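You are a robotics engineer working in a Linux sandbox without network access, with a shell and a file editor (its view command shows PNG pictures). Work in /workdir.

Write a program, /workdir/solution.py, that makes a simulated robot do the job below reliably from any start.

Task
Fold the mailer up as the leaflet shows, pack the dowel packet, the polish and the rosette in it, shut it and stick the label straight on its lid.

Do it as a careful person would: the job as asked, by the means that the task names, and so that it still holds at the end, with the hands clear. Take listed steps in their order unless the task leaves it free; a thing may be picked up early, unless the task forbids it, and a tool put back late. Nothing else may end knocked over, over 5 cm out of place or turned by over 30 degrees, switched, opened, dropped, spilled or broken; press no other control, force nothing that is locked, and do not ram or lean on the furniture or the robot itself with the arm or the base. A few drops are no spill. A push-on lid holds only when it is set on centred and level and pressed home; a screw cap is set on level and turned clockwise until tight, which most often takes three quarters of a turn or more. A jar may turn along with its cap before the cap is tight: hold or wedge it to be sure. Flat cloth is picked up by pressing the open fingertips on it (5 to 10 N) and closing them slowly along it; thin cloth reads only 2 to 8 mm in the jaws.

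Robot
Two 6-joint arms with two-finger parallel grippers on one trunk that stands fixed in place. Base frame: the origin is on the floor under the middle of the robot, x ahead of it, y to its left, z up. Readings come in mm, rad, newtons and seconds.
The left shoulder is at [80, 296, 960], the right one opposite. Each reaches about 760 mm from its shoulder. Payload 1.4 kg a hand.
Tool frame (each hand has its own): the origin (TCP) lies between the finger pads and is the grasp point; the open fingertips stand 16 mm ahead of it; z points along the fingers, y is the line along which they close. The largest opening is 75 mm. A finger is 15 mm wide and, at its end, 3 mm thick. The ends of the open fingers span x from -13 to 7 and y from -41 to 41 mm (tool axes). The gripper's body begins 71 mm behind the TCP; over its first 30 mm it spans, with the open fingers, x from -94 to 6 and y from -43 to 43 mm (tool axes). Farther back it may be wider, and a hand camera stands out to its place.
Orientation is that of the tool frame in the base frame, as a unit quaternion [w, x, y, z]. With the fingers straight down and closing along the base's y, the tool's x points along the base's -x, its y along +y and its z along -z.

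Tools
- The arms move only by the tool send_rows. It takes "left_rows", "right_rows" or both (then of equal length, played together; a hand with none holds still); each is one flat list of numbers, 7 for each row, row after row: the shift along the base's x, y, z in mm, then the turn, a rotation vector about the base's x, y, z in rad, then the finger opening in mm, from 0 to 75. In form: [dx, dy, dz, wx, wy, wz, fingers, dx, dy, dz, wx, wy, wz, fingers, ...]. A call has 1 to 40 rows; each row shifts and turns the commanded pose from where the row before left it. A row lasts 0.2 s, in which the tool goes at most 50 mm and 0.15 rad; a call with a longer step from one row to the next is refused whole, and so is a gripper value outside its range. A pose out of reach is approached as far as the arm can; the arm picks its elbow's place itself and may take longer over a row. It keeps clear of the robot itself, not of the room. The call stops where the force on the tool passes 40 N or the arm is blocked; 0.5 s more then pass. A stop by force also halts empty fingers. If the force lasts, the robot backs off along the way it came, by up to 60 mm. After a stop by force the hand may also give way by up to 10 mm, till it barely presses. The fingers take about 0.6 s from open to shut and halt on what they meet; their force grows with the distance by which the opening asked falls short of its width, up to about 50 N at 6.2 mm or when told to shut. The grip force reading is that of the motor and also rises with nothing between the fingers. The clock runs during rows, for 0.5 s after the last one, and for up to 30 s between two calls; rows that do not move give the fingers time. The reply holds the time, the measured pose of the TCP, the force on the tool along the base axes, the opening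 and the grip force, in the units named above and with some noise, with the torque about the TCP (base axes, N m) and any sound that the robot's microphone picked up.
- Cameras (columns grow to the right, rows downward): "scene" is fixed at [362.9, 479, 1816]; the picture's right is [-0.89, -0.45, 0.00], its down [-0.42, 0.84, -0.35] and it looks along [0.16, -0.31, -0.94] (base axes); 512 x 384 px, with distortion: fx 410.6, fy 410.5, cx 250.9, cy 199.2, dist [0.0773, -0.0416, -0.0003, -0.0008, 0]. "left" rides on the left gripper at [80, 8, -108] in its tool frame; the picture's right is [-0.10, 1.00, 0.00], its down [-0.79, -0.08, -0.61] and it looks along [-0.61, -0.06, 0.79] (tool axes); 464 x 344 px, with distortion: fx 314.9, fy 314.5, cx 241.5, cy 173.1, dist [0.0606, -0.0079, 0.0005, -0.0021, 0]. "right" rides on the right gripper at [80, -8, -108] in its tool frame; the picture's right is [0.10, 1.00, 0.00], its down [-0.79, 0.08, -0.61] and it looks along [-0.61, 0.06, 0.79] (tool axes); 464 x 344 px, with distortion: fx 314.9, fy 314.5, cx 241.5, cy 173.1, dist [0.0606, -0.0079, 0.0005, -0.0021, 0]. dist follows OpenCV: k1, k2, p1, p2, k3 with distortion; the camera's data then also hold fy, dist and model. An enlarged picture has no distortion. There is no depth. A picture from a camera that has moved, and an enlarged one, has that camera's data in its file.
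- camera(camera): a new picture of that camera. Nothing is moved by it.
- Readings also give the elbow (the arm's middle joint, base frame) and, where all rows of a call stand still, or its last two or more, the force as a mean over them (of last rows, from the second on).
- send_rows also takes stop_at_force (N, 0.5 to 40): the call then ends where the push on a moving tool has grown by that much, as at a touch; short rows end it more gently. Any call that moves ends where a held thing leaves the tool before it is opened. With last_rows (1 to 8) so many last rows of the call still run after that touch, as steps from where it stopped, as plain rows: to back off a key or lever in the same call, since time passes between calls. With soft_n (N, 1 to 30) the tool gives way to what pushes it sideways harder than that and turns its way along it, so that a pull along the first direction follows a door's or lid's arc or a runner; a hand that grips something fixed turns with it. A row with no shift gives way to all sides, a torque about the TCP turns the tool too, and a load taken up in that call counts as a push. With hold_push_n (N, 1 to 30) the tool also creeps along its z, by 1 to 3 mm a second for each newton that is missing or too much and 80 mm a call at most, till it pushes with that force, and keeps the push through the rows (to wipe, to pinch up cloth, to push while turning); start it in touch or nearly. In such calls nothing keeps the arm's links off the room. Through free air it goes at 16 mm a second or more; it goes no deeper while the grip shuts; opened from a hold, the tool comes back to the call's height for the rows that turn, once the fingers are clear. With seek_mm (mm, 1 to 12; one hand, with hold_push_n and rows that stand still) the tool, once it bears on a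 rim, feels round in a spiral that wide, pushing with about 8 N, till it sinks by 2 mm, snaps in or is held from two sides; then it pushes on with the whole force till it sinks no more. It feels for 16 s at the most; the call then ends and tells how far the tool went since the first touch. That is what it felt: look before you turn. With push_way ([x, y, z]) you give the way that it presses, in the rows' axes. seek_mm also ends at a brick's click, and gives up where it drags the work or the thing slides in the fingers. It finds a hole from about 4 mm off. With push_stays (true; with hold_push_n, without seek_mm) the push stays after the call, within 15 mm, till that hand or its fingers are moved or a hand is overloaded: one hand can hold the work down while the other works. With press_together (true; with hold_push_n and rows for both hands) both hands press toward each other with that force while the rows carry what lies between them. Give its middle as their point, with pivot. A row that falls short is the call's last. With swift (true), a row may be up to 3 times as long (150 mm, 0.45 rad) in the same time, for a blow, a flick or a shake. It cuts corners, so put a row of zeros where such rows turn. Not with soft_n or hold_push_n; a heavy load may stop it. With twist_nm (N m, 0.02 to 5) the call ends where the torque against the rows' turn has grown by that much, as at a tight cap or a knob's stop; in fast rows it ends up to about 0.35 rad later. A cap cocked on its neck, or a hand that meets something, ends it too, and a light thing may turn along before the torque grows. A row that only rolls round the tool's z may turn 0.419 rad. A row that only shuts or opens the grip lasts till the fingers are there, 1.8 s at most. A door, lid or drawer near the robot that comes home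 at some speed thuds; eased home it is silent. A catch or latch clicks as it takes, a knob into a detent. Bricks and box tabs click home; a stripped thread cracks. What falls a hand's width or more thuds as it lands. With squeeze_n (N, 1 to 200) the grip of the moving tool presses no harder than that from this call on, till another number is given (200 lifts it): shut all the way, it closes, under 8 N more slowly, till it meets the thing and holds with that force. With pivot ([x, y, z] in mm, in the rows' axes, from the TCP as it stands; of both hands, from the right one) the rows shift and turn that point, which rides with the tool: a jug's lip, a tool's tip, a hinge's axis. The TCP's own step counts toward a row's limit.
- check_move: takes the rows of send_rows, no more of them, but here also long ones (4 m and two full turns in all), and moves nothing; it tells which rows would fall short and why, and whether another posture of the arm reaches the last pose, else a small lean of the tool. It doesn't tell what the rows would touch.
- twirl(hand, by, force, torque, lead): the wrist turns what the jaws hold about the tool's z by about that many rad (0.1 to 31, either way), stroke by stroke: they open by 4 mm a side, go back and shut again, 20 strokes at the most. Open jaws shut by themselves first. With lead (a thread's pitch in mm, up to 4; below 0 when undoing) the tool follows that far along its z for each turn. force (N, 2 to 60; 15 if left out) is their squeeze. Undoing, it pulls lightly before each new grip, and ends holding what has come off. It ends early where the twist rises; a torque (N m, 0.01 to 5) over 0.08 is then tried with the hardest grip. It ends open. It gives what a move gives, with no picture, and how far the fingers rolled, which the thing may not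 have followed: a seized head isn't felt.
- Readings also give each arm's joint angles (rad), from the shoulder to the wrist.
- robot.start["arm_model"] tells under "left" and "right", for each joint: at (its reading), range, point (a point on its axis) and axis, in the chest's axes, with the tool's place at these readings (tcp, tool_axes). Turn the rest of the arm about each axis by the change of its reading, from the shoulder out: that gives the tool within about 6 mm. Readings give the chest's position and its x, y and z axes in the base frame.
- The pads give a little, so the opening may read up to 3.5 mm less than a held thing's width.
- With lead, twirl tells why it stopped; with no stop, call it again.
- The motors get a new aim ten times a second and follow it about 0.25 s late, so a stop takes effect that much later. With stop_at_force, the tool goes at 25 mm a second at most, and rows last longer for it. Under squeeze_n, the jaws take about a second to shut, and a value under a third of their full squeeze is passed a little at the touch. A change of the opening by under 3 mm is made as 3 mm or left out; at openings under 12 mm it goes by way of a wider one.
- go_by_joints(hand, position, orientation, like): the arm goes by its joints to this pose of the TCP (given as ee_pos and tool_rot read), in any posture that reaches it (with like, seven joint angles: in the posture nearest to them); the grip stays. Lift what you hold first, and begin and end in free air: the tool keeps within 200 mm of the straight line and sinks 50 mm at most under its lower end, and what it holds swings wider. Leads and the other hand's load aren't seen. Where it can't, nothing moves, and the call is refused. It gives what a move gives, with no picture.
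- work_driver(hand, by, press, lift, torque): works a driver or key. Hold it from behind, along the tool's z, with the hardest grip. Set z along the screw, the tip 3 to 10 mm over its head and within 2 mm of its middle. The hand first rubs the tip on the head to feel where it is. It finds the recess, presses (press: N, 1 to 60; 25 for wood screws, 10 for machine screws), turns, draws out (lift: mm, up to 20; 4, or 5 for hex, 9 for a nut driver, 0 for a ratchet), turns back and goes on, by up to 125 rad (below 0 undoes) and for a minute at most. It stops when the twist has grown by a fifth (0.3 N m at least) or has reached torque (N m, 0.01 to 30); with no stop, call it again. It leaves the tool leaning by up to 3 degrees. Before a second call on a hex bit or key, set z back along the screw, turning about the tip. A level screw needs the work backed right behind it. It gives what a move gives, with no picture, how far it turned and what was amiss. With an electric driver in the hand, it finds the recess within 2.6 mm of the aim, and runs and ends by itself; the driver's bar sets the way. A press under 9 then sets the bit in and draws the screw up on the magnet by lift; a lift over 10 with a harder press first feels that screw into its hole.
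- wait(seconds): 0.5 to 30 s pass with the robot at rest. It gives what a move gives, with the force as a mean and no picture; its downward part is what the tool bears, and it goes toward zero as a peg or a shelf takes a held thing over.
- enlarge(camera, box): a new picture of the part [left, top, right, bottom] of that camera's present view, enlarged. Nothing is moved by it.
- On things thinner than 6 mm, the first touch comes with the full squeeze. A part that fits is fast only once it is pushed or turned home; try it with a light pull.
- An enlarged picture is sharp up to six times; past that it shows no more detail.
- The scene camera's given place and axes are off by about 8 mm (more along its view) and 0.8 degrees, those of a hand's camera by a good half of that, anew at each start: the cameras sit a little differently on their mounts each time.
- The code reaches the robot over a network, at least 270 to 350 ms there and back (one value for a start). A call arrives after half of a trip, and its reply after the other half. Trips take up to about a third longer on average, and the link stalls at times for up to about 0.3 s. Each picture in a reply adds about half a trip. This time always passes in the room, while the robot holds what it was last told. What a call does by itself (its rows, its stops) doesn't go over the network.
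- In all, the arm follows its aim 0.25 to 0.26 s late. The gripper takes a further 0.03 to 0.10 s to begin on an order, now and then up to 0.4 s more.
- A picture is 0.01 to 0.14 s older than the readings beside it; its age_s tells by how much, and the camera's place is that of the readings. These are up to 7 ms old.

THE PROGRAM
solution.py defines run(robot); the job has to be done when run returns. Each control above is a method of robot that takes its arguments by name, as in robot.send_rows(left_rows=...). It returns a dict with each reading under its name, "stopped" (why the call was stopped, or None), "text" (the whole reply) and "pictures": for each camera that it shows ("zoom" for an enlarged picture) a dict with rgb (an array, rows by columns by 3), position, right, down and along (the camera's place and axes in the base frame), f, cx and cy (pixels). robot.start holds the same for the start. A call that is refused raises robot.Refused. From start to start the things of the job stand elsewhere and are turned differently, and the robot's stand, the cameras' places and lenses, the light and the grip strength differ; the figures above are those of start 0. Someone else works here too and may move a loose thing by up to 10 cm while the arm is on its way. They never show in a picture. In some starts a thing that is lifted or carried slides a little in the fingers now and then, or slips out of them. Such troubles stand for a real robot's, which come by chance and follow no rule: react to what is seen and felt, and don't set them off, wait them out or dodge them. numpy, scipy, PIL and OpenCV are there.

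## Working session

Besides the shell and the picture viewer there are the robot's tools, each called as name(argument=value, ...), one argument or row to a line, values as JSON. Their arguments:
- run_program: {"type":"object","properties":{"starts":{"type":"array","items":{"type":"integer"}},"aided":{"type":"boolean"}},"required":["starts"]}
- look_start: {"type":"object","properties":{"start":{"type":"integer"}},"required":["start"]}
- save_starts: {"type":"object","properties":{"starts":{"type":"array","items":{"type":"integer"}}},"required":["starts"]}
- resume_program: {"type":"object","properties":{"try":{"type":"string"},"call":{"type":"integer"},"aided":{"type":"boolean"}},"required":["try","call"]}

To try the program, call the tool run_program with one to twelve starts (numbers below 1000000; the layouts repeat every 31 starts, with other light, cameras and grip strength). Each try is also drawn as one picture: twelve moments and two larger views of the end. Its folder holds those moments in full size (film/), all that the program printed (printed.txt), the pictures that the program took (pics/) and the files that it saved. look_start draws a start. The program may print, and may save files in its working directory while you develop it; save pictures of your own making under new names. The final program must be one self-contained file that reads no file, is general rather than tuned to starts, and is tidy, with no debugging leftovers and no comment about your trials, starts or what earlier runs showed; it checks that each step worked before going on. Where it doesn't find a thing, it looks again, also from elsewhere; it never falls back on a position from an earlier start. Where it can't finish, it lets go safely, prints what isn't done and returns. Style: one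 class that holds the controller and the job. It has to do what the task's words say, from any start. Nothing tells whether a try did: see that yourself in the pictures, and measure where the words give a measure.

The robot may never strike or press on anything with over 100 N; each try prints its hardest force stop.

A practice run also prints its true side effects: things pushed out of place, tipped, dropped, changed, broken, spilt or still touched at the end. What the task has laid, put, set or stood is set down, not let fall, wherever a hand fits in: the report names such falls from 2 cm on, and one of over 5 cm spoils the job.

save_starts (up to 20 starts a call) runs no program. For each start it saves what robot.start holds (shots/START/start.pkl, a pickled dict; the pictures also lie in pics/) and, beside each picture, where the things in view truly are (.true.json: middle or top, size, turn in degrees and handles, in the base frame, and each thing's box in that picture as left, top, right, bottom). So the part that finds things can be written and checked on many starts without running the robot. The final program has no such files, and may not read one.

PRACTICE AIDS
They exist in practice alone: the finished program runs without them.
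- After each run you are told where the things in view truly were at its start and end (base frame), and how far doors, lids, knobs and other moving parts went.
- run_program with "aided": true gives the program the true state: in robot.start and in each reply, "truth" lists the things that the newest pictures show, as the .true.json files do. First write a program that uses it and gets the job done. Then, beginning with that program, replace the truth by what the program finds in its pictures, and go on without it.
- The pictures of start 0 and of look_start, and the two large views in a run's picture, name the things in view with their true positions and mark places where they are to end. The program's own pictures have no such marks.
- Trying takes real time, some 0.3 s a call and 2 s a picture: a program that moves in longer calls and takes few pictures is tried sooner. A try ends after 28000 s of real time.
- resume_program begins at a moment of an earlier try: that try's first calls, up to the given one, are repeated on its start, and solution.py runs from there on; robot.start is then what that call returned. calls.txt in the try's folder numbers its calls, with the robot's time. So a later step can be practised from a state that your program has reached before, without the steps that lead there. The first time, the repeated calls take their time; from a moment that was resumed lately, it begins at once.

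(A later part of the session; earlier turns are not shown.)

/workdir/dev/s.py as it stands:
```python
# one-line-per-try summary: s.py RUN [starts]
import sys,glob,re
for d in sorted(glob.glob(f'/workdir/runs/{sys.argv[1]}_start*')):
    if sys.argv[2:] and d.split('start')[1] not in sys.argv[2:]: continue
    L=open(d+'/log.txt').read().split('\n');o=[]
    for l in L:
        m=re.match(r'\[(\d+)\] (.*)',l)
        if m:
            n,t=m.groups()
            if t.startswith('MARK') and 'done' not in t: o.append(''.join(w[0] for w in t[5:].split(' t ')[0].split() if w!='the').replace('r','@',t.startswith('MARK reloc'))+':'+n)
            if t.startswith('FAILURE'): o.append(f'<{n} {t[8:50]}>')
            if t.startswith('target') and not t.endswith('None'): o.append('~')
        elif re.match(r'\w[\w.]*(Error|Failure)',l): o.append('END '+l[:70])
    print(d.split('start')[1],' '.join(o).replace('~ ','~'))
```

run_program(
  starts=[93,95,72,73,78,79,81,83,86,87,88,89],
  aided=true,
)

```text
start 93: the program ran to its end; ended at 1072 s after 279 calls; force stops 0; side effects: none; picture: runs/104_start93/film.png
truly, at the start (base frame, mm): mailer middle [441.0, 272.0, 741.0], turned -89.0 degrees; dowel packet middle [528.0, -150.0, 750.0], turned -178.0 degrees; mailer inside top [445.0, 272.0, 743.0], turned -89.0 degrees; polish middle [403.0, -51.0, 749.0], turned 80.0 degrees; rosette middle [433.0, -177.0, 749.0], turned 154.0 degrees; label middle [571.0, 46.0, 815.0], turned -120.0 degrees; mailer front wall middle [364.0, 270.0, 741.0], turned to 0.0 degrees (shut 90.0, open 0.0); mailer right front ear middle [367.0, 158.0, 741.0], turned to -0.0 degrees (shut 90.0, open 0.0); mailer right outer wall middle [443.0, 152.0, 741.0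], turned to -0.0 degrees (shut 90.0, open 0.0); mailer right wall top middle [444.0, 122.0, 741.0], turned to 0.0 degrees (shut 90.0, open 0.0); mailer right inner wall middle [444.0, 93.0, 741.0], turned to 0.0 degrees (shut 90.0, open 0.0); mailer left front ear middle [363.0, 383.0, 741.0], turned to -0.0 degrees (shut 90.0, open 0.0); mailer right back ear middle [520.0, 161.0, 741.0], turned to 0.0 degrees (shut 90.0, open 0.0); mailer back wall middle [520.0, 273.0, 741.0], turned to -0.0 degrees (shut 90.0, open 0.0); mailer left outer wall middle [440.0, 392.0, 741.0], turned to -0.0 degrees (shut 90.0, open 0.0); mailer left wall top middle [439.0, 421.0, 741.0], turned to -0.0 degrees (shut 90.0, open 0.0)
truly, at the end (base frame, mm): mailer middle [400.0, 321.0, 752.0], turned -171.0 degrees; dowel packet middle [528.0, -150.0, 750.0], turned -178.0 degrees; mailer inside top [401.0, 317.0, 753.0], turned -171.0 degrees; polish middle [403.0, -51.0, 749.0], turned 80.0 degrees; label middle [571.0, 46.0, 815.0], turned -120.0 degrees; mailer tuck flap middle [436.0, 98.0, 742.0], turned to 1.2 degrees (shut 90.0, open 0.0); mailer lid middle [425.0, 170.0, 742.0], turned to -0.9 degrees (shut 90.0, open 0.0); mailer right lid wing middle [325.0, 153.0, 742.0], turned to -0.0 degrees (shut 90.0, open 0.0); label feeder middle [608.0, 24.0, 777.0], turned -120.0 degrees; mailer left lid wing middle [525.0, 185.0, 742.0], turned to 0.0 degrees (shut 90.0, open 0.0); mailer back wall middle [412.0, 245.0, 742.0], turned to 12.6 degrees (shut 90.0, open 0.0); mailer right back ear middle [301.0, 228.0, 742.0], turned to -0.0 degrees (shut 90.0, open 0.0); mailer left back ear middle [523.0, 264.0, 742.0], turned to 0.0 degrees (shut 90.0, open 0.0); mailer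 right front ear middle [278.0, 374.0, 776.0], turned to -0.0 degrees (shut 90.0, open 0.0); mailer right outer wall middle [282.0, 302.0, 752.0], turned to -0.3 degrees (shut 90.0, open 0.0); mailer front wall middle [388.0, 393.0, 776.0], turned to 18.4 degrees (shut 90.0, open 0.0)
truly, parts that move: mailer front wall turns from 90 (shut) to 0 (open) degrees: 0 at the start, 0 to 48 on the way, 18.4 at the end; mailer right front ear turns from 90 (shut) to 0 (open) degrees: -0 at the start, -0 to -0 on the way, -0 at the end; mailer right outer wall turns from 90 (shut) to 0 (open) degrees: -0 at the start, -0.3 to -0 on the way, -0.3 at the end; mailer right wall top turns from 90 (shut) to 0 (open) degrees: 0 at the start, 0 to 0 on the way, -0 at the end; mailer right inner wall turns from 90 (shut) to 0 (open) degrees: 0 at the start, 0 to 0 on the way, -0 at the end; mailer left front ear turns from 90 (shut) to 0 (open) degrees: -0 at the start, -0 to -0 on the way, 0 at the end; mailer right back ear turns from 90 (shut) to 0 (open) degrees: 0 at the start, 0 to 0 on the way, -0 at the end; mailer back wall turns from 90 (shut) to 0 (open) degrees: -0 at the start, -0 to 36.9 on the way, 12.6 at the end

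start 95: the program ran to its end; ended at 3438 s after 1069 calls; force stops 0; side effects: none; picture: runs/104_start95/film.png
truly, at the start (base frame, mm): mailer middle [449.0, 173.0, 741.0], turned 31.0 degrees; dowel packet middle [486.0, -127.0, 750.0], turned 36.0 degrees; mailer inside top [447.0, 177.0, 743.0], turned 31.0 degrees; polish middle [577.0, -267.0, 749.0], turned -97.0 degrees; rosette middle [497.0, -211.0, 749.0], turned 157.0 degrees; label middle [596.0, -130.0, 815.0], turned -75.0 degrees; mailer left inner wall middle [296.0, 81.0, 741.0], turned to -0.0 degrees (shut 90.0, open 0.0); mailer left wall top middle [321.0, 96.0, 741.0], turned to -0.0 degrees (shut 90.0, open 0.0); mailer left outer wall middle [347.0, 111.0, 741.0], turned to -0.0 degrees (shut 90.0, open 0.0); mailer left back ear middle [314.0, 181.0, 741.0], turned to 0.0 degrees (shut 90.0, open 0.0); mailer left front ear middle [393.0, 50.0, 741.0], turned to -0.0 degrees (shut 90.0, open 0.0); mailer left lid wing middle [282.0, 254.0, 741.0], turned to 0.0 degrees (shut 90.0, open 0.0); mailer back wall middle [409.0, 240.0, 741.0], turned to -0.0 degrees (shut 90.0, open 0.0); mailer front wall middle [490.0, 107.0, 741.0], turned to 0.0 degrees (shut 90.0, open 0.0); mailer lid middle [369.0, 305.0, 741.0], turned to -0.0 degrees (shut 90.0, open 0.0); mailer tuck flap middle [331.0, 368.0, 741.0], turned to -0.0 degrees (shut 90.0, open 0.0)
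truly, at the end (base frame, mm): mailer inside top [388.0, 203.0, 743.0], turned -124.0 degrees; label middle [367.0, 186.0, 794.0], turned -123.0 degrees; hinge packet middle [505.0, 535.0, 749.0], turned -98.0 degrees; mailer left front ear middle [410.0, 297.0, 767.0], turned to 89.4 degrees (shut 90.0, open 0.0); mailer front wall middle [342.0, 234.0, 768.0], turned to 89.3 degrees (shut 90.0, open 0.0); mailer left wall top middle [435.0, 281.0, 795.0], turned to 88.7 degrees (shut 90.0, open 0.0); mailer tuck flap middle [344.0, 233.0, 767.0], turned to 88.0 degrees (shut 90.0, open 0.0); mailer left outer wall middle [437.0, 283.0, 768.0], turned to 89.5 degrees (shut 90.0, open 0.0); mailer left lid wing middle [431.0, 274.0, 773.0], turned to 88.8 degrees (shut 90.0, open 0.0); mailer left inner wall middle [433.0, 277.0, 769.0], turned to 90.5 degrees (shut 90.0, open 0.0); mailer lid middle [385.0, 205.0, 792.0], turned to 91.4 degrees (shut 90.0, open 0.0); glide packet middle [550.0, 440.0, 750.0], turned -86.0 degrees
truly, parts that move: mailer left inner wall turns from 90 (shut) to 0 (open) degrees: -0 at the start, -0.6 to 110.4 on the way, 90.5 at the end; mailer left wall top turns from 90 (shut) to 0 (open) degrees: -0 at the start, -0.5 to 135 on the way, 88.7 at the end; mailer left outer wall turns from 90 (shut) to 0 (open) degrees: -0 at the start, -1.2 to 92.6 on the way, 89.5 at the end; mailer left back ear turns from 90 (shut) to 0 (open) degrees: 0 at the start, -17.7 to 155.7 on the way, 89.4 at the end; mailer left front ear turns from 90 (shut) to 0 (open) degrees: -0 at the start, -13.4 to 154 on the way, 89.4 at the end; mailer left lid wing turns from 90 (shut) to 0 (open) degrees: 0 at the start, -1.5 to 154.9 on the way, 88.8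 at the end; mailer back wall turns from 90 (shut) to 0 (open) degrees: -0 at the start, -0 to 144.3 on the way, 91.2 at the end; mailer front wall turns from 90 (shut) to 0 (open) degrees: 0 at the start, 0 to 142.8 on the way, 89.3 at the end

start 72: the program ran to its end; ended at 1471 s after 325 calls; force stops 0; side effects: none; picture: runs/104_start72/film.png
truly, at the start (base frame, mm): mailer middle [402.0, 280.0, 741.0], turned -7.0 degrees; dowel packet middle [433.0, -173.0, 750.0], turned -64.0 degrees; mailer inside top [403.0, 284.0, 743.0], turned -7.0 degrees; polish middle [339.0, -17.0, 749.0], turned 37.0 degrees; rosette middle [326.0, -126.0, 749.0], turned -133.0 degrees; label middle [412.0, 25.0, 815.0], turned -93.0 degrees; mailer left front ear middle [281.0, 218.0, 741.0], turned to -0.0 degrees (shut 90.0, open 0.0); mailer front wall middle [392.0, 203.0, 741.0], turned to 0.0 degrees (shut 90.0, open 0.0); mailer left outer wall middle [283.0, 295.0, 741.0], turned to -0.0 degrees (shut 90.0, open 0.0); mailer left wall top middle [254.0, 299.0, 741.0], turned to -0.0 degrees (shut 90.0, open 0.0); label feeder middle [455.0, 23.0, 777.0], turned -93.0 degrees; mailer left inner wall middle [225.0, 303.0, 741.0], turned to -0.0 degrees (shut 90.0, open 0.0); mailer left back ear middle [301.0, 370.0, 741.0], turned to 0.0 degrees (shut 90.0, open 0.0); mailer back wall middle [412.0, 357.0, 741.0], turned to -0.0 degrees (shut 90.0, open 0.0); mailer right front ear middle [504.0, 190.0, 741.0], turned to -0.0 degrees (shut 90.0, open 0.0); mailer right outer wall middle [521.0, 265.0, 741.0], turned to -0.0 degrees (shut 90.0, open 0.0)
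truly, at the end (base frame, mm): mailer middle [322.0, 296.0, 741.0], turned -32.0 degrees; dowel packet middle [433.0, -173.0, 750.0], turned -64.0 degrees; mailer inside top [324.0, 299.0, 743.0], turned -32.0 degrees; polish middle [339.0, -17.0, 749.0], turned 37.0 degrees; rosette middle [326.0, -126.0, 749.0], turned -133.0 degrees; label middle [412.0, 25.0, 815.0], turned -93.0 degrees; mailer tuck flap middle [358.0, 353.0, 914.0], turned to -2.3 degrees (shut 90.0, open 0.0); mailer lid middle [358.0, 353.0, 842.0], turned to 20.2 degrees (shut 90.0, open 0.0); mailer right lid wing middle [444.0, 300.0, 842.0], turned to -0.0 degrees (shut 90.0, open 0.0); mailer front wall middle [282.0, 231.0, 751.0], turned to 21.5 degrees (shut 90.0, open 0.0); mailer right front ear middle [378.0, 173.0, 751.0], turned to 0.0 degrees (shut 90.0, open 0.0); mailer back wall middle [354.0, 347.0, 767.0], turned to 70.9 degrees (shut 90.0, open 0.0); mailer right outer wall middle [424.0, 232.0, 742.0], turned to 0.0 degrees (shut 90.0, open 0.0); mailer right back ear middle [449.0, 288.0, 765.0], turned to -0.7 degrees (shut 90.0, open 0.0); mailer left lid wing middle [272.0, 407.0, 842.0], turned to -0.0 degrees (shut 90.0, open 0.0); mailer right wall top middle [449.0, 217.0, 742.0], turned to -0.0 degrees (shut 90.0, open 0.0)
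truly, parts that move: mailer left front ear turns from 90 (shut) to 0 (open) degrees: -0 at the start, -0 to -0 on the way, 0 at the end; mailer front wall turns from 90 (shut) to 0 (open) degrees: 0 at the start, 0 to 57.3 on the way, 21.5 at the end; mailer left outer wall turns from 90 (shut) to 0 (open) degrees: -0 at the start, -0.1 to 2.3 on the way, 0.7 at the end; mailer left wall top turns from 90 (shut) to 0 (open) degrees: -0 at the start, -0.1 to -0 on the way, -0.1 at the end; mailer left inner wall turns from 90 (shut) to 0 (open) degrees: -0 at the start, -0 to 0.1 on the way, 0.1 at the end; mailer left back ear turns from 90 (shut) to 0 (open) degrees: 0 at the start, -13.7 to 0 on the way, -0.7 at the end; mailer back wall turns from 90 (shut) to 0 (open) degrees: -0 at the start, -0.2 to 142.6 on the way, 70.9 at the end; mailer right front ear turns from 90 (shut) to 0 (open) degrees: -0 at the start, -0 to -0 on the way, 0 at the end

start 73: the program ran to its end; ended at 2234 s after 669 calls; force stops 0; side effects: none; picture: runs/104_start73/film.png
truly, at the start (base frame, mm): mailer middle [466.0, 89.0, 741.0], turned -127.0 degrees; dowel packet middle [456.0, -343.0, 750.0], turned -110.0 degrees; mailer inside top [469.0, 87.0, 743.0], turned -127.0 degrees; polish middle [267.0, -242.0, 749.0], turned -14.0 degrees; rosette middle [278.0, -345.0, 749.0], turned 148.0 degrees; label middle [375.0, -181.0, 815.0], turned -98.0 degrees; mailer right front ear middle [338.0, 45.0, 741.0], turned to -0.0 degrees (shut 90.0, open 0.0); mailer right wall top middle [377.0, -31.0, 741.0], turned to -0.0 degrees (shut 90.0, open 0.0); mailer right inner wall middle [359.0, -55.0, 741.0], turned to 0.0 degrees (shut 90.0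, open 0.0); mailer right outer wall middle [394.0, -7.0, 741.0], turned to -0.0 degrees (shut 90.0, open 0.0); mailer front wall middle [403.0, 135.0, 741.0], turned to 0.0 degrees (shut 90.0, open 0.0); label feeder middle [417.0, -187.0, 777.0], turned -98.0 degrees; mailer right back ear middle [461.0, -47.0, 741.0], turned to 0.0 degrees (shut 90.0, open 0.0); mailer back wall middle [529.0, 42.0, 741.0], turned to -0.0 degrees (shut 90.0, open 0.0); mailer left front ear middle [471.0, 225.0, 741.0], turned to -0.0 degrees (shut 90.0, open 0.0); mailer right lid wing middle [530.0, -85.0, 741.0], turned to 0.0 degrees (shut 90.0, open 0.0)
truly, at the end (base frame, mm): mailer middle [400.0, 148.0, 741.0], turned -79.0 degrees; dowel packet middle [456.0, -343.0, 750.0], turned -110.0 degrees; mailer inside top [403.0, 149.0, 743.0], turned -79.0 degrees; polish middle [267.0, -242.0, 749.0], turned -14.0 degrees; rosette middle [278.0, -345.0, 749.0], turned 148.0 degrees; label middle [375.0, -181.0, 815.0], turned -98.0 degrees; mailer left inner wall middle [364.0, 324.0, 742.0], turned to -0.0 degrees (shut 90.0, open 0.0); mailer left wall top middle [370.0, 295.0, 742.0], turned to -0.1 degrees (shut 90.0, open 0.0); hinge packet middle [405.0, 485.0, 749.0], turned -98.0 degrees; glide packet middle [450.0, 390.0, 750.0], turned -86.0 degrees; mailer left outer wall middle [376.0, 266.0, 742.0], turned to 0.1 degrees (shut 90.0, open 0.0); mailer left lid wing middle [436.0, 259.0, 844.0], turned to 0.2 degrees (shut 90.0, open 0.0); mailer left front ear middle [350.0, 232.0, 769.0], turned to 85.7 degrees (shut 90.0, open 0.0); mailer left back ear middle [416.0, 245.0, 771.0], turned to 86.2 degrees (shut 90.0, open 0.0); mailer lid middle [456.0, 160.0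, 843.0], turned to 16.8 degrees (shut 90.0, open 0.0); mailer front wall middle [346.0, 138.0, 768.0], turned to 83.3 degrees (shut 90.0, open 0.0)
truly, parts that move: mailer right front ear turns from 90 (shut) to 0 (open) degrees: -0 at the start, -23.4 to 165.2 on the way, 94.2 at the end; mailer right wall top turns from 90 (shut) to 0 (open) degrees: -0 at the start, -0 to -0 on the way, 0 at the end; mailer right inner wall turns from 90 (shut) to 0 (open) degrees: 0 at the start, 0 to 0 on the way, 0 at the end; mailer right outer wall turns from 90 (shut) to 0 (open) degrees: -0 at the start, -0 to 2.9 on the way, 0.1 at the end; mailer front wall turns from 90 (shut) to 0 (open) degrees: 0 at the start, 0 to 147.1 on the way, 83.3 at the end; mailer right back ear turns from 90 (shut) to 0 (open) degrees: 0 at the start, -0.8 to 158.1 on the way, 89.5 at the end; mailer back wall turns from 90 (shut) to 0 (open) degrees: -0 at the start, -0.2 to 141.9 on the way, 78.2 at the end; mailer left front ear turns from 90 (shut) to 0 (open) degrees: -0 at the start, -23.4 to 153 on the way, 85.7 at the end

start 78: the program ran to its end; ended at 3946 s after 1253 calls; force stops 0; side effects: none; picture: runs/104_start78/film.png
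truly, at the start (base frame, mm): mailer middle [445.0, 209.0, 741.0], turned -136.0 degrees; dowel packet middle [304.0, -257.0, 750.0], turned 88.0 degrees; mailer inside top [448.0, 206.0, 743.0], turned -136.0 degrees; polish middle [306.0, -358.0, 749.0], turned 91.0 degrees; rosette middle [253.0, -99.0, 749.0], turned -52.0 degrees; label middle [340.0, -133.0, 815.0], turned -62.0 degrees; mailer right wall top middle [338.0, 104.0, 741.0], turned to -0.0 degrees (shut 90.0, open 0.0); mailer right inner wall middle [318.0, 84.0, 741.0], turned to 0.0 degrees (shut 90.0, open 0.0); mailer right outer wall middle [360.0, 125.0, 741.0], turned to -0.0 degrees (shut 90.0, open 0.0); mailer right front ear middle [312.0, 185.0, 741.0], turned to -0.0 degrees (shut 90.0, open 0.0); mailer right back ear middle [419.0, 76.0, 741.0], turned to 0.0 degrees (shut 90.0, open 0.0); label feeder middle [378.0, -112.0, 777.0], turned -62.0 degrees; mailer front wall middle [391.0, 265.0, 741.0], turned to 0.0 degrees (shut 90.0, open 0.0); mailer back wall middle [500.0, 153.0, 741.0], turned to -0.0 degrees (shut 90.0, open 0.0); mailer right lid wing middle [482.0, 27.0, 741.0], turned to 0.0 degrees (shut 90.0, open 0.0); mailer lid middle [554.0, 99.0, 741.0], turned to -0.0 degrees (shut 90.0, open 0.0)
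truly, at the end (base frame, mm): mailer middle [275.0, 156.0, 741.0], turned -162.0 degrees; mailer inside top [276.0, 152.0, 743.0], turned -162.0 degrees; label middle [252.0, 143.0, 794.0], turned 17.0 degrees; hinge packet middle [405.0, 535.0, 749.0], turned -98.0 degrees; glide packet middle [450.0, 440.0, 750.0], turned -86.0 degrees; mailer front wall middle [258.0, 205.0, 768.0], turned to 89.3 degrees (shut 90.0, open 0.0); mailer tuck flap middle [259.0, 202.0, 767.0], turned to 88.0 degrees (shut 90.0, open 0.0); mailer left front ear middle [351.0, 212.0, 767.0], turned to 89.4 degrees (shut 90.0, open 0.0); mailer lid middle [275.0, 155.0, 792.0], turned to 91.5 degrees (shut 90.0, open 0.0); mailer left wall top middle [360.0, 184.0, 795.0], turned to 79.3 degrees (shut 90.0, open 0.0); mailer right front ear middle [180.0, 155.0, 767.0], turned to 89.4 degrees (shut 90.0, open 0.0)
truly, parts that move: mailer right wall top turns from 90 (shut) to 0 (open) degrees: -0 at the start, -0.2 to 126.4 on the way, 82.3 at the end; mailer right inner wall turns from 90 (shut) to 0 (open) degrees: 0 at the start, -0.3 to 110.6 on the way, 96.8 at the end; mailer right outer wall turns from 90 (shut) to 0 (open) degrees: -0 at the start, -0 to 90.5 on the way, 89.5 at the end; mailer right front ear turns from 90 (shut) to 0 (open) degrees: -0 at the start, -7.6 to 136.1 on the way, 89.4 at the end; mailer right back ear turns from 90 (shut) to 0 (open) degrees: 0 at the start, -24.1 to 156.6 on the way, 89.4 at the end; mailer front wall turns from 90 (shut) to 0 (open) degrees: 0 at the start, 0 to 143.9 on the way, 89.3 at the end; mailer back wall turns from 90 (shut) to 0 (open) degrees: -0 at the start, -0.1 to 147.1 on the way, 91.2 at the end; mailer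 right lid wing turns from 90 (shut) to 0 (open) degrees: 0 at the start, -0.2 to 172 on the way, 92.2 at the end

start 79: the program ran to its end; ended at 3921 s after 1209 calls; force stops 0; side effects: none; picture: runs/104_start79/film.png
truly, at the start (base frame, mm): mailer middle [521.0, 286.0, 741.0], turned -86.0 degrees; dowel packet middle [459.0, -54.0, 750.0], turned -103.0 degrees; mailer inside top [525.0, 286.0, 743.0], turned -86.0 degrees; polish middle [529.0, -101.0, 749.0], turned -114.0 degrees; rosette middle [648.0, -33.0, 749.0], turned -156.0 degrees; label middle [745.0, -18.0, 815.0], turned -58.0 degrees; mailer right front ear middle [452.0, 169.0, 741.0], turned to -0.0 degrees (shut 90.0, open 0.0); mailer front wall middle [443.0, 281.0, 741.0], turned to 0.0 degrees (shut 90.0, open 0.0); mailer right outer wall middle [529.0, 166.0, 741.0], turned to -0.0 degrees (shut 90.0, open 0.0); mailer right wall top middle [531.0, 137.0, 741.0], turned to -0.0 degrees (shut 90.0, open 0.0); mailer right inner wall middle [533.0, 108.0, 741.0], turned to 0.0 degrees (shut 90.0, open 0.0); mailer left front ear middle [437.0, 393.0, 741.0], turned to -0.0 degrees (shut 90.0, open 0.0); mailer right back ear middle [605.0, 179.0, 741.0], turned to 0.0 degrees (shut 90.0, open 0.0); mailer back wall middle [599.0, 291.0, 741.0], turned to -0.0 degrees (shut 90.0, open 0.0); mailer left outer wall middle [512.0, 406.0, 741.0], turned to -0.0 degrees (shut 90.0, open 0.0); mailer left wall top middle [510.0, 436.0, 741.0], turned to -0.0 degrees (shut 90.0, open 0.0)
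truly, at the end (base frame, mm): mailer middle [478.0, 253.0, 741.0], turned -81.0 degrees; dowel packet middle [459.0, -54.0, 750.0], turned -103.0 degrees; mailer inside top [482.0, 253.0, 743.0], turned -81.0 degrees; polish middle [529.0, -101.0, 749.0], turned -114.0 degrees; rosette middle [648.0, -33.0, 749.0], turned -156.0 degrees; label middle [745.0, -18.0, 815.0], turned -58.0 degrees; mailer left front ear middle [431.0, 337.0, 770.0], turned to 88.8 degrees (shut 90.0, open 0.0); mailer left wall top middle [464.0, 344.0, 796.0], turned to 68.6 degrees (shut 90.0, open 0.0); mailer left outer wall middle [463.0, 346.0, 768.0], turned to 87.3 degrees (shut 90.0, open 0.0); mailer left lid wing middle [525.0, 362.0, 844.0], turned to -0.5 degrees (shut 90.0, open 0.0); mailer left inner wall middle [467.0, 323.0, 779.0], turned to 69.6 degrees (shut 90.0, open 0.0); mailer left back ear middle [498.0, 347.0, 771.0], turned to 88.7 degrees (shut 90.0, open 0.0); mailer front wall middle [423.0, 244.0, 767.0], turned to 80.8 degrees (shut 90.0, open 0.0)
truly, parts that move: mailer right front ear turns from 90 (shut) to 0 (open) degrees: -0 at the start, -0.8 to 158.1 on the way, 85 at the end; mailer front wall turns from 90 (shut) to 0 (open) degrees: 0 at the start, 0 to 142 on the way, 80.8 at the end; mailer right outer wall turns from 90 (shut) to 0 (open) degrees: -0 at the start, -0 to 92.4 on the way, 68.4 at the end; mailer right wall top turns from 90 (shut) to 0 (open) degrees: -0 at the start, -0.4 to 133.6 on the way, 22.5 at the end; mailer right inner wall turns from 90 (shut) to 0 (open) degrees: 0 at the start, -1.9 to 21.4 on the way, 4.3 at the end; mailer left front ear turns from 90 (shut) to 0 (open) degrees: -0 at the start, -11.2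 to 150 on the way, 88.8 at the end; mailer right back ear turns from 90 (shut) to 0 (open) degrees: 0 at the start, -4.6 to 161.1 on the way, 91.4 at the end; mailer back wall turns from 90 (shut) to 0 (open) degrees: -0 at the start, -0.5 to 144.2 on the way, 78.4 at the end

start 81: the program ran to its end; ended at 4413 s after 1355 calls; force stops 0; side effects: none; picture: runs/104_start81/film.png
truly, at the start (base frame, mm): mailer middle [458.0, 162.0, 741.0], turned -101.0 degrees; dowel packet middle [496.0, -379.0, 750.0], turned 12.0 degrees; mailer inside top [462.0, 161.0, 743.0], turned -101.0 degrees; polish middle [410.0, -307.0, 749.0], turned 78.0 degrees; rosette middle [542.0, -204.0, 749.0], turned -162.0 degrees; label middle [528.0, -49.0, 815.0], turned -128.0 degrees; mailer right front ear middle [362.0, 67.0, 741.0], turned to -0.0 degrees (shut 90.0, open 0.0); mailer front wall middle [382.0, 177.0, 741.0], turned to 0.0 degrees (shut 90.0, open 0.0); label feeder middle [562.0, -75.0, 777.0], turned -128.0 degrees; mailer right inner wall middle [424.0, -13.0, 741.0], turned to 0.0 degrees (shut 90.0, open 0.0); mailer right outer wall middle [435.0, 44.0, 741.0], turned to -0.0 degrees (shut 90.0, open 0.0); mailer right wall top middle [430.0, 15.0, 741.0], turned to -0.0 degrees (shut 90.0, open 0.0); mailer left front ear middle [404.0, 287.0, 741.0], turned to -0.0 degrees (shut 90.0, open 0.0); mailer right back ear middle [512.0, 37.0, 741.0], turned to 0.0 degrees (shut 90.0, open 0.0); mailer back wall middle [535.0, 147.0, 741.0], turned to -0.0 degrees (shut 90.0, open 0.0); mailer left outer wall middle [481.0, 280.0, 741.0], turned to -0.0 degrees (shut 90.0, open 0.0)
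truly, at the end (base frame, mm): mailer middle [451.0, 116.0, 741.0], turned -67.0 degrees; dowel packet middle [496.0, -379.0, 750.0], turned 12.0 degrees; mailer inside top [454.0, 118.0, 743.0], turned -67.0 degrees; polish middle [410.0, -307.0, 749.0], turned 78.0 degrees; rosette middle [542.0, -204.0, 749.0], turned -162.0 degrees; label middle [528.0, -49.0, 815.0], turned -128.0 degrees; hinge packet middle [505.0, 535.0, 749.0], turned -98.0 degrees; mailer left wall top middle [400.0, 234.0, 782.0], turned to 88.4 degrees (shut 90.0, open 0.0); mailer left lid wing middle [461.0, 231.0, 845.0], turned to -1.1 degrees (shut 90.0, open 0.0); glide packet middle [550.0, 440.0, 750.0], turned -86.0 degrees; mailer left outer wall middle [407.0, 220.0, 760.0], turned to 45.1 degrees (shut 90.0, open 0.0); mailer left inner wall middle [408.0, 216.0, 765.0], turned to 92.7 degrees (shut 90.0, open 0.0)
truly, parts that move: mailer right front ear turns from 90 (shut) to 0 (open) degrees: -0 at the start, -10.6 to 166 on the way, 89.4 at the end; mailer front wall turns from 90 (shut) to 0 (open) degrees: 0 at the start, 0 to 141.7 on the way, 88.4 at the end; mailer right inner wall turns from 90 (shut) to 0 (open) degrees: 0 at the start, -0.4 to 108 on the way, 95.9 at the end; mailer right outer wall turns from 90 (shut) to 0 (open) degrees: -0 at the start, -0 to 93 on the way, 89.5 at the end; mailer right wall top turns from 90 (shut) to 0 (open) degrees: -0 at the start, -0.4 to 132.4 on the way, 83.2 at the end; mailer left front ear turns from 90 (shut) to 0 (open) degrees: -0 at the start, -1 to 169.2 on the way, 107.4 at the end; mailer right back ear turns from 90 (shut) to 0 (open) degrees: 0 at the start, -15.8 to 152.3 on the way, 89.4 at the end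; mailer back wall turns from 90 (shut) to 0 (open) degrees: -0 at the start, -0 to 143.6 on the way, 88.5 at the end

start 83: the program ran to its end; ended at 3400 s after 1086 calls; force stops 0; side effects: none; picture: runs/104_start83/film.png
truly, at the start (base frame, mm): mailer middle [497.0, 197.0, 741.0], turned -72.0 degrees; dowel packet middle [525.0, -164.0, 750.0], turned 3.0 degrees; mailer inside top [500.0, 198.0, 743.0], turned -72.0 degrees; polish middle [439.0, -222.0, 749.0], turned 148.0 degrees; rosette middle [471.0, -72.0, 749.0], turned 51.0 degrees; label middle [624.0, -73.0, 815.0], turned -81.0 degrees; mailer front wall middle [423.0, 173.0, 741.0], turned to 0.0 degrees (shut 90.0, open 0.0); mailer right front ear middle [459.0, 66.0, 741.0], turned to -0.0 degrees (shut 90.0, open 0.0); mailer left front ear middle [389.0, 280.0, 741.0], turned to -0.0 degrees (shut 90.0, open 0.0); mailer right outer wall middle [534.0, 83.0, 741.0], turned to -0.0 degrees (shut 90.0, open 0.0); mailer right wall top middle [543.0, 54.0, 741.0], turned to -0.0 degrees (shut 90.0, open 0.0); mailer left outer wall middle [459.0, 311.0, 741.0], turned to -0.0 degrees (shut 90.0, open 0.0); mailer right inner wall middle [552.0, 27.0, 741.0], turned to 0.0 degrees (shut 90.0, open 0.0); mailer left wall top middle [450.0, 339.0, 741.0], turned to -0.0 degrees (shut 90.0, open 0.0); mailer back wall middle [571.0, 221.0, 741.0], turned to -0.0 degrees (shut 90.0, open 0.0); mailer left inner wall middle [441.0, 367.0, 741.0], turned to -0.0 degrees (shut 90.0, open 0.0)
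truly, at the end (base frame, mm): mailer middle [441.0, 154.0, 741.0], turned -124.0 degrees; mailer inside top [444.0, 152.0, 743.0], turned -124.0 degrees; label middle [423.0, 134.0, 794.0], turned -124.0 degrees; hinge packet middle [555.0, 585.0, 749.0], turned -98.0 degrees
truly, parts that move: mailer front wall turns from 90 (shut) to 0 (open) degrees: 0 at the start, 0 to 142.6 on the way, 89.3 at the end; mailer right front ear turns from 90 (shut) to 0 (open) degrees: -0 at the start, -1 to 164 on the way, 89.4 at the end; mailer left front ear turns from 90 (shut) to 0 (open) degrees: -0 at the start, -12.6 to 156 on the way, 89.5 at the end; mailer right outer wall turns from 90 (shut) to 0 (open) degrees: -0 at the start, -0.1 to 92.3 on the way, 89.5 at the end; mailer right wall top turns from 90 (shut) to 0 (open) degrees: -0 at the start, -0.9 to 140.1 on the way, 80.8 at the end; mailer left outer wall turns from 90 (shut) to 0 (open) degrees: -0 at the start, -0.1 to 90.9 on the way, 89.6 at the end; mailer right inner wall turns from 90 (shut) to 0 (open) degrees: 0 at the start, -1.3 to 109.2 on the way, 98.3 at the end; mailer left wall top turns from 90 (shut) to 0 (open) degrees: -0 at the start, -0.2 to 126.5 on the way, 77.5 at the end

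start 86: the program ran to its end; ended at 318 s after 67 calls; force stops 0; side effects: none; picture: runs/104_start86/film.png
truly, at the start (base frame, mm): mailer middle [480.0, 202.0, 741.0], turned -92.0 degrees; dowel packet middle [597.0, -274.0, 750.0], turned -106.0 degrees; mailer inside top [484.0, 202.0, 743.0], turned -92.0 degrees; polish middle [470.0, -72.0, 749.0], turned 85.0 degrees; rosette middle [588.0, -77.0, 749.0], turned 90.0 degrees; label middle [727.0, -40.0, 815.0], turned -75.0 degrees; mailer front wall middle [402.0, 204.0, 741.0], turned to -0.0 degrees (shut 90.0, open 0.0); mailer right front ear middle [400.0, 92.0, 741.0], turned to -0.0 degrees (shut 90.0, open 0.0); mailer left front ear middle [406.0, 316.0, 741.0], turned to -0.0 degrees (shut 90.0, open 0.0); mailer right outer wall middle [477.0, 82.0, 741.0], turned to -0.0 degrees (shut 90.0, open 0.0); mailer right wall top middle [476.0, 52.0, 741.0], turned to 0.0 degrees (shut 90.0, open 0.0); mailer left outer wall middle [483.0, 322.0, 741.0], turned to -0.0 degrees (shut 90.0, open 0.0); mailer right inner wall middle [475.0, 23.0, 741.0], turned to 0.0 degrees (shut 90.0, open 0.0); mailer back wall middle [558.0, 200.0, 741.0], turned to -0.0 degrees (shut 90.0, open 0.0); mailer left wall top middle [484.0, 352.0, 741.0], turned to -0.0 degrees (shut 90.0, open 0.0); mailer right back ear middle [554.0, 88.0, 741.0], turned to 0.0 degrees (shut 90.0, open 0.0)
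truly, at the end (base frame, mm): mailer middle [480.0, 202.0, 741.0], turned -92.0 degrees; dowel packet middle [597.0, -274.0, 750.0], turned -106.0 degrees; mailer inside top [484.0, 202.0, 743.0], turned -92.0 degrees; polish middle [470.0, -72.0, 749.0], turned 85.0 degrees; rosette middle [588.0, -77.0, 749.0], turned 90.0 degrees; label middle [727.0, -40.0, 815.0], turned -75.0 degrees; mailer left front ear middle [406.0, 316.0, 741.0], turned to -0.0 degrees (shut 90.0, open 0.0); mailer left inner wall middle [485.0, 381.0, 741.0], turned to 0.0 degrees (shut 90.0, open 0.0); mailer left wall top middle [484.0, 352.0, 741.0], turned to -0.0 degrees (shut 90.0, open 0.0); mailer left outer wall middle [483.0, 322.0, 741.0], turned to -0.0 degrees (shut 90.0, open 0.0)
truly, parts that move: mailer front wall turns from 90 (shut) to 0 (open) degrees: -0 at the start, -0 to -0 on the way, -0 at the end; mailer right front ear turns from 90 (shut) to 0 (open) degrees: -0 at the start, -0 to -0 on the way, -0 at the end; mailer left front ear turns from 90 (shut) to 0 (open) degrees: -0 at the start, -0 to -0 on the way, -0 at the end; mailer right outer wall turns from 90 (shut) to 0 (open) degrees: -0 at the start, -0 to -0 on the way, -0 at the end; mailer right wall top turns from 90 (shut) to 0 (open) degrees: 0 at the start, 0 to 0 on the way, 0 at the end; mailer left outer wall turns from 90 (shut) to 0 (open) degrees: -0 at the start, -0 to -0 on the way, -0 at the end; mailer right inner wall turns from 90 (shut) to 0 (open) degrees: 0 at the start, 0 to 0 on the way, 0 at the end; mailer back wall turns from 90 (shut) to 0 (open) degrees: -0 at the start, -0 to -0 on the way, -0 at the end

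start 87: the program ran to its end; ended at 3388 s after 1064 calls; force stops 0; side effects: none; picture: runs/104_start87/film.png
truly, at the start (base frame, mm): mailer middle [488.0, 314.0, 741.0], turned 68.0 degrees; dowel packet middle [350.0, -192.0, 750.0], turned 176.0 degrees; mailer inside top [484.0, 316.0, 743.0], turned 68.0 degrees; polish middle [409.0, -105.0, 749.0], turned -122.0 degrees; rosette middle [372.0, -21.0, 749.0], turned -79.0 degrees; label middle [558.0, 12.0, 815.0], turned -122.0 degrees; mailer left lid wing middle [306.0, 279.0, 741.0], turned to 0.0 degrees (shut 90.0, open 0.0); mailer left back ear middle [374.0, 239.0, 741.0], turned to 0.0 degrees (shut 90.0, open 0.0); mailer left inner wall middle [420.0, 148.0, 741.0], turned to 0.0 degrees (shut 90.0, open 0.0); mailer left wall top middle [431.0, 175.0, 741.0], turned to -0.0 degrees (shut 90.0, open 0.0); mailer left outer wall middle [443.0, 203.0, 741.0], turned to -0.0 degrees (shut 90.0, open 0.0); mailer lid middle [344.0, 372.0, 741.0], turned to -0.0 degrees (shut 90.0, open 0.0); mailer back wall middle [415.0, 344.0, 741.0], turned to -0.0 degrees (shut 90.0, open 0.0); mailer tuck flap middle [277.0, 399.0, 741.0], turned to -0.0 degrees (shut 90.0, open 0.0); mailer left front ear middle [516.0, 181.0, 741.0], turned to -0.0 degrees (shut 90.0, open 0.0); mailer front wall middle [560.0, 285.0, 741.0], turned to 0.0 degrees (shut 90.0, open 0.0)
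truly, at the end (base frame, mm): mailer middle [444.0, 27.0, 741.0], turned -131.0 degrees; label middle [427.0, 8.0, 794.0], turned -131.0 degrees; hinge packet middle [455.0, 685.0, 749.0], turned -98.0 degrees; glide packet middle [500.0, 590.0, 750.0], turned -86.0 degrees
truly, parts that move: mailer left lid wing turns from 90 (shut) to 0 (open) degrees: 0 at the start, -0.8 to 169.8 on the way, 92.1 at the end; mailer left back ear turns from 90 (shut) to 0 (open) degrees: 0 at the start, -15.8 to 164.3 on the way, 89.5 at the end; mailer left inner wall turns from 90 (shut) to 0 (open) degrees: 0 at the start, 0 to 108.5 on the way, 94.5 at the end; mailer left wall top turns from 90 (shut) to 0 (open) degrees: -0 at the start, -0.2 to 135.3 on the way, 84.7 at the end; mailer left outer wall turns from 90 (shut) to 0 (open) degrees: -0 at the start, -1.2 to 91.6 on the way, 89.5 at the end; mailer lid turns from 90 (shut) to 0 (open) degrees: -0 at the start, -16.7 to 91.5 on the way, 91.5 at the end; mailer back wall turns from 90 (shut) to 0 (open) degrees: -0 at the start, -0 to 143.4 on the way, 91.2 at the end; mailer tuck flap turns from 90 (shut) to 0 (open) degrees: -0 at the start, -11 to 124.9 on the way, 88 at the end

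start 88: the program ran to its end; ended at 3353 s after 1096 calls; force stops 0; side effects: none; picture: runs/104_start88/film.png
truly, at the start (base frame, mm): mailer middle [460.0, 131.0, 741.0], turned -45.0 degrees; dowel packet middle [472.0, -109.0, 750.0], turned 81.0 degrees; mailer inside top [462.0, 134.0, 743.0], turned -45.0 degrees; polish middle [390.0, -149.0, 749.0], turned 88.0 degrees; rosette middle [388.0, -258.0, 749.0], turned -92.0 degrees; label middle [576.0, -131.0, 815.0], turned -60.0 degrees; mailer left front ear middle [326.0, 156.0, 741.0], turned to -0.0 degrees (shut 90.0, open 0.0); mailer front wall middle [404.0, 76.0, 741.0], turned to 0.0 degrees (shut 90.0, open 0.0); mailer left outer wall middle [375.0, 216.0, 741.0], turned to -0.0 degrees (shut 90.0, open 0.0); mailer left wall top middle [354.0, 237.0, 741.0], turned to -0.0 degrees (shut 90.0, open 0.0); mailer left inner wall middle [333.0, 257.0, 741.0], turned to -0.0 degrees (shut 90.0, open 0.0); mailer left back ear middle [434.0, 264.0, 741.0], turned to 0.0 degrees (shut 90.0, open 0.0); mailer right front ear middle [485.0, -3.0, 741.0], turned to -0.0 degrees (shut 90.0, open 0.0); mailer back wall middle [515.0, 186.0, 741.0], turned to -0.0 degrees (shut 90.0, open 0.0); mailer right outer wall middle [544.0, 46.0, 741.0], turned to -0.0 degrees (shut 90.0, open 0.0); mailer right wall top middle [565.0, 25.0, 741.0], turned to -0.0 degrees (shut 90.0, open 0.0)
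truly, at the end (base frame, mm): label middle [415.0, 71.0, 795.0], turned 47.0 degrees; hinge packet middle [505.0, 535.0, 749.0], turned -98.0 degrees; glide packet middle [550.0, 440.0, 750.0], turned -86.0 degrees
truly, parts that move: mailer left front ear turns from 90 (shut) to 0 (open) degrees: -0 at the start, -11.8 to 146 on the way, 89.4 at the end; mailer front wall turns from 90 (shut) to 0 (open) degrees: 0 at the start, 0 to 142.2 on the way, 89.3 at the end; mailer left outer wall turns from 90 (shut) to 0 (open) degrees: -0 at the start, -0.2 to 92.6 on the way, 89.5 at the end; mailer left wall top turns from 90 (shut) to 0 (open) degrees: -0 at the start, -0.2 to 134.9 on the way, 83.3 at the end; mailer left inner wall turns from 90 (shut) to 0 (open) degrees: -0 at the start, -0 to 117.5 on the way, 95.9 at the end; mailer left back ear turns from 90 (shut) to 0 (open) degrees: 0 at the start, -17.3 to 157.7 on the way, 89.4 at the end; mailer right front ear turns from 90 (shut) to 0 (open) degrees: -0 at the start, -0.8 to 156.6 on the way, 89.4 at the end; mailer back wall turns from 90 (shut) to 0 (open) degrees: -0 at the start, -0 to 144.1 on the way, 91.2 at the end

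start 89: the program ran to its end; ended at 4178 s after 1255 calls; force stops 0; side effects: none; picture: runs/104_start89/film.png
truly, at the start (base frame, mm): mailer middle [386.0, 337.0, 741.0], turned -83.0 degrees; dowel packet middle [474.0, -159.0, 750.0], turned 149.0 degrees; mailer inside top [390.0, 337.0, 743.0], turned -83.0 degrees; polish middle [300.0, 80.0, 749.0], turned 156.0 degrees; rosette middle [367.0, -98.0, 749.0], turned 99.0 degrees; label middle [497.0, 44.0, 815.0], turned -64.0 degrees; mailer front wall middle [309.0, 328.0, 741.0], turned to 0.0 degrees (shut 90.0, open 0.0); mailer right front ear middle [323.0, 216.0, 741.0], turned to -0.0 degrees (shut 90.0, open 0.0); mailer right outer wall middle [400.0, 217.0, 741.0], turned to -0.0 degrees (shut 90.0, open 0.0); mailer right wall top middle [403.0, 188.0, 741.0], turned to -0.0 degrees (shut 90.0, open 0.0); mailer back wall middle [464.0, 346.0, 741.0], turned to -0.0 degrees (shut 90.0, open 0.0); mailer right back ear middle [475.0, 234.0, 741.0], turned to 0.0 degrees (shut 90.0, open 0.0); mailer right inner wall middle [406.0, 159.0, 741.0], turned to 0.0 degrees (shut 90.0, open 0.0); mailer left front ear middle [297.0, 439.0, 741.0], turned to -0.0 degrees (shut 90.0, open 0.0); mailer left outer wall middle [372.0, 456.0, 741.0], turned to -0.0 degrees (shut 90.0, open 0.0); mailer left back ear middle [449.0, 457.0, 741.0], turned to 0.0 degrees (shut 90.0, open 0.0)
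truly, at the end (base frame, mm): mailer middle [312.0, 138.0, 741.0], turned -148.0 degrees; mailer inside top [314.0, 135.0, 743.0], turned -148.0 degrees; label middle [296.0, 121.0, 794.0], turned 31.0 degrees; hinge packet middle [455.0, 685.0, 749.0], turned -98.0 degrees; glide packet middle [500.0, 590.0, 750.0], turned -86.0 degrees; mailer front wall middle [285.0, 183.0, 768.0], turned to 89.3 degrees (shut 90.0, open 0.0); mailer tuck flap middle [286.0, 180.0, 767.0], turned to 88.0 degrees (shut 90.0, open 0.0); mailer left front ear middle [373.0, 211.0, 767.0], turned to 89.4 degrees (shut 90.0, open 0.0)
truly, parts that move: mailer front wall turns from 90 (shut) to 0 (open) degrees: 0 at the start, 0 to 145.2 on the way, 89.3 at the end; mailer right front ear turns from 90 (shut) to 0 (open) degrees: -0 at the start, -19.4 to 156.4 on the way, 89.4 at the end; mailer right outer wall turns from 90 (shut) to 0 (open) degrees: -0 at the start, -0 to 90.5 on the way, 89.5 at the end; mailer right wall top turns from 90 (shut) to 0 (open) degrees: -0 at the start, -0.2 to 130.2 on the way, 81.6 at the end; mailer back wall turns from 90 (shut) to 0 (open) degrees: -0 at the start, -0.2 to 143.9 on the way, 91.2 at the end; mailer right back ear turns from 90 (shut) to 0 (open) degrees: 0 at the start, -3.9 to 167.2 on the way, 89.5 at the end; mailer right inner wall turns from 90 (shut) to 0 (open) degrees: 0 at the start, -0.6 to 108.8 on the way, 97.6 at the end; mailer left front ear turns from 90 (shut) to 0 (open) degrees: -0 at the start, -19.4 to 158.1 on the way, 89.4 at the end
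```

```bash
cd /workdir/dev; python3 s.py 104 | cut -c1-420; for s in 95 78 86 81; do grep "MARK" /workdir/runs/104_start$s/log.txt | tail -1; done
```

```text
72 Sfb:56 ll:92 tub:119 pubw:160 ~@:190 rbw:221 ~<248 the mailer cannot be made out ['fold_tray'> <263 the mailer cannot be made out ['check', 'i> <277 the mailer cannot be made out ['check', 'i> <294 the mailer cannot be made out ['check', 'i> <309 the mailer cannot be made out ['check', 'i> <324 the mailer cannot be made out ['check', 'i> END job.Failure: the mailer cannot be made out
73 Sfb:54 ~~~@:134 ll:164 tub:191 pubw:220 rbw:250 ~~@:279 ~@:294 rfw:325 tilbe:349 tilfe:372 tilfe:398 ~~~@:439 tirbe:465 tirfe:492 sbwu:513 sfwu:534 llow:555 llow:579 llow:601 llow:624 llow:646 llow:668 END TimeoutError: tries lift the left outer wall
78 Sfb:56 ~~@:107 ll:134 ~@:154 ~@:171 tub:193 pubw:220 rbw:252 ~@:266 rfw:299 tilbe:322 tilfe:351 tilfe:386 tirfe:414 ~@:428 tirbe:454 sbwu:473 llow:498 llow:547 clow:582 sfwu:603 lrow:629 ~@:649 crow:683 rlow:775 rrow:798 llb:832 rrow:870 Sfut:870 p:905 Spdp:905 p:926 Spp:926 p:957 p:982 Spr:982 ~@:999 ft:1044 flw:1080 frw:1113 pti:1154 plh:1170 Ssm:1170 ~~Stl:1206 Sliol:1231 Spio:1253
79 Sfb:53 ~~@:100 ll:129 ~@:150 tub:183 pubw:215 rbw:257 rfw:290 ~@:307 tilbe:331 tilfe:354 ~@:369 tirbe:400 tirfe:425 sbwu:445 sfwu:465 llow:496 tirbe:520 sbwu:541 clow:582 clow:616 ~@:632 lrow:652 crow:694 sbwu:725 rrow:826 ~@:841 tilfe:870 <880 the right arm met something on its way ['f> crow:913 sbwu:934 rlow:1003 ~@:1015 rrow:1100 rrow:1115 crow:1133 crow:1164 crow:1186 crow:1208 END TimeoutError: tries crease t
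81 Sfb:54 ~@:78 ll:108 tub:133 pubw:158 rbw:187 ~@:200 rfw:233 tirbe:263 ~@:278 tilbe:303 tilfe:333 tirfe:361 sbwu:382 sfwu:402 llow:443 clow:478 lrow:522 lrow:562 lrow:608 lrow:652 lrow:694 ~@:708 crow:738 crow:768 rlow:838 <849 the mailer has been moved ['fold_tray', 'f> rrow:906 ~@:919 tilbe:949 llb:988 tilfe:1009 tilfe:1046 rlow:1112 rlow:1165 rlow:1223 rlow:1288 rlow:1354 END TimeoutError: tries roll the left ou
83 Sfb:55 ~~@:106 ll:135 tub:159 pubw:187 rbw:227 rfw:259 ~~@:289 tilbe:316 tilfe:341 tirbe:366 tirfe:392 sbwu:416 sfwu:439 llow:462 clow:498 ~@:514 lrow:556 crow:592 rlow:626 llb:665 rrow:706 Sfut:706 p:735 Spdp:735 p:760 Spp:760 p:782 p:806 Spr:806 ~@:822 ft:863 flw:898 frw:932 frw:964 pti:1006 plh:1022 Ssm:1022 Stl:1037 Sliol:1063 Spio:1086
86 Sfb:55 <56 there is no place at which the hands reach> <58 there is no place at which the hands reach> <60 there is no place at which the hands reach> <62 there is no place at which the hands reach> <64 there is no place at which the hands reach> <66 there is no place at which the hands reach> END job.Failure: there is no place at which the hands reach the mailer
87 Sfb:55 ~@:76 ll:106 tub:131 pubw:162 rbw:195 ~@:209 rfw:232 rfw:264 rfw:289 ~@:306 tilbe:329 tilfe:350 tilfe:377 tirbe:404 tirfe:431 sbwu:453 sfwu:472 ~~@:505 llow:530 clow:568 lrow:589 crow:624 rlow:661 llb:695 rrow:733 Sfut:733 p:767 Spdp:767 p:793 Spp:793 p:820 Spr:820 ~@:834 ft:872 flw:908 <914 the left hand missed its hold ['shut_once'> frw:951 pti:991 plh:1006 Ssm:1006 Stl:1021 Sliol:1042 Spio:1064
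88 Sfb:56 ~@:83 ll:116 tub:142 pubw:174 rbw:206 rfw:239 tilfe:266 ~@:284 tilbe:310 tirbe:337 tirfe:364 sbwu:384 sfwu:402 llow:436 clow:475 lrow:516 lrow:538 lrow:577 crow:613 rlow:660 llb:698 rrow:740 Sfut:740 ~@:757 p:781 Spdp:781 p:807 Spp:807 p:834 Spr:834 ~@:847 ft:886 flw:924 <931 the left hand missed its hold ['shut_once'> frw:967 pti:1014 plh:1031 Ssm:1031 Stl:1043 Sliol:1071 Spio:1096
89 Sfb:55 ~@:75 ll:110 tub:138 pubw:173 ~@:196 rbw:228 ~@:246 rfw:274 rfw:312 rfw:343 ~@:358 tilbe:388 tilfe:419 tilfe:448 tirbe:479 ~@:492 tirfe:519 sbwu:539 sfwu:559 lrow:590 lrow:617 ~@:635 llow:659 ~@:678 clow:716 ~@:734 crow:773 rlow:815 llb:849 rrow:896 Sfut:896 ~@:914 p:939 Spdp:939 p:964 Spp:964 p:987 Spr:987 ~@:1002 ft:1043 frw:1078 flw:1112 pti:1152 plh:1174 Ssm:1174 ~Stl:1197 Sliol:1223 Spio:1253
93 Sfb:55 ~@:80 ll:113 ll:134 ll:158 <196 the mailer cannot be made out ['fold_tray'> ll:226 ll:256 ll:278 END TimeoutError: tries lift the lid
95 Sfb:54 ll:88 tub:113 pubw:145 rbw:179 ~@:195 rfw:225 tilbe:252 ~@:264 tilfe:292 tirbe:324 tirbe:349 tirfe:375 sbwu:399 sfwu:426 llow:447 llow:470 llow:492 lrow:513 lrow:534 crow:567 ~@:579 clow:614 rlow:658 llb:692 rrow:737 Sfut:737 p:762 Spdp:762 p:792 Spp:792 p:818 Spr:818 ~@:831 ft:872 flw:909 frw:945 pti:988 plh:1007 Ssm:1007 Stl:1024 Sliol:1047 Spio:1069
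[1069] MARK STEP press it on t 3435.7 cpu 443 11:55
[1253] MARK STEP press it on t 3944.5 cpu 635 12:14
[55] MARK STEP find the blank t 148.7 cpu 8 10:43
[1354] MARK roll the left outer wall t 4406.2 cpu 574 12:27
```

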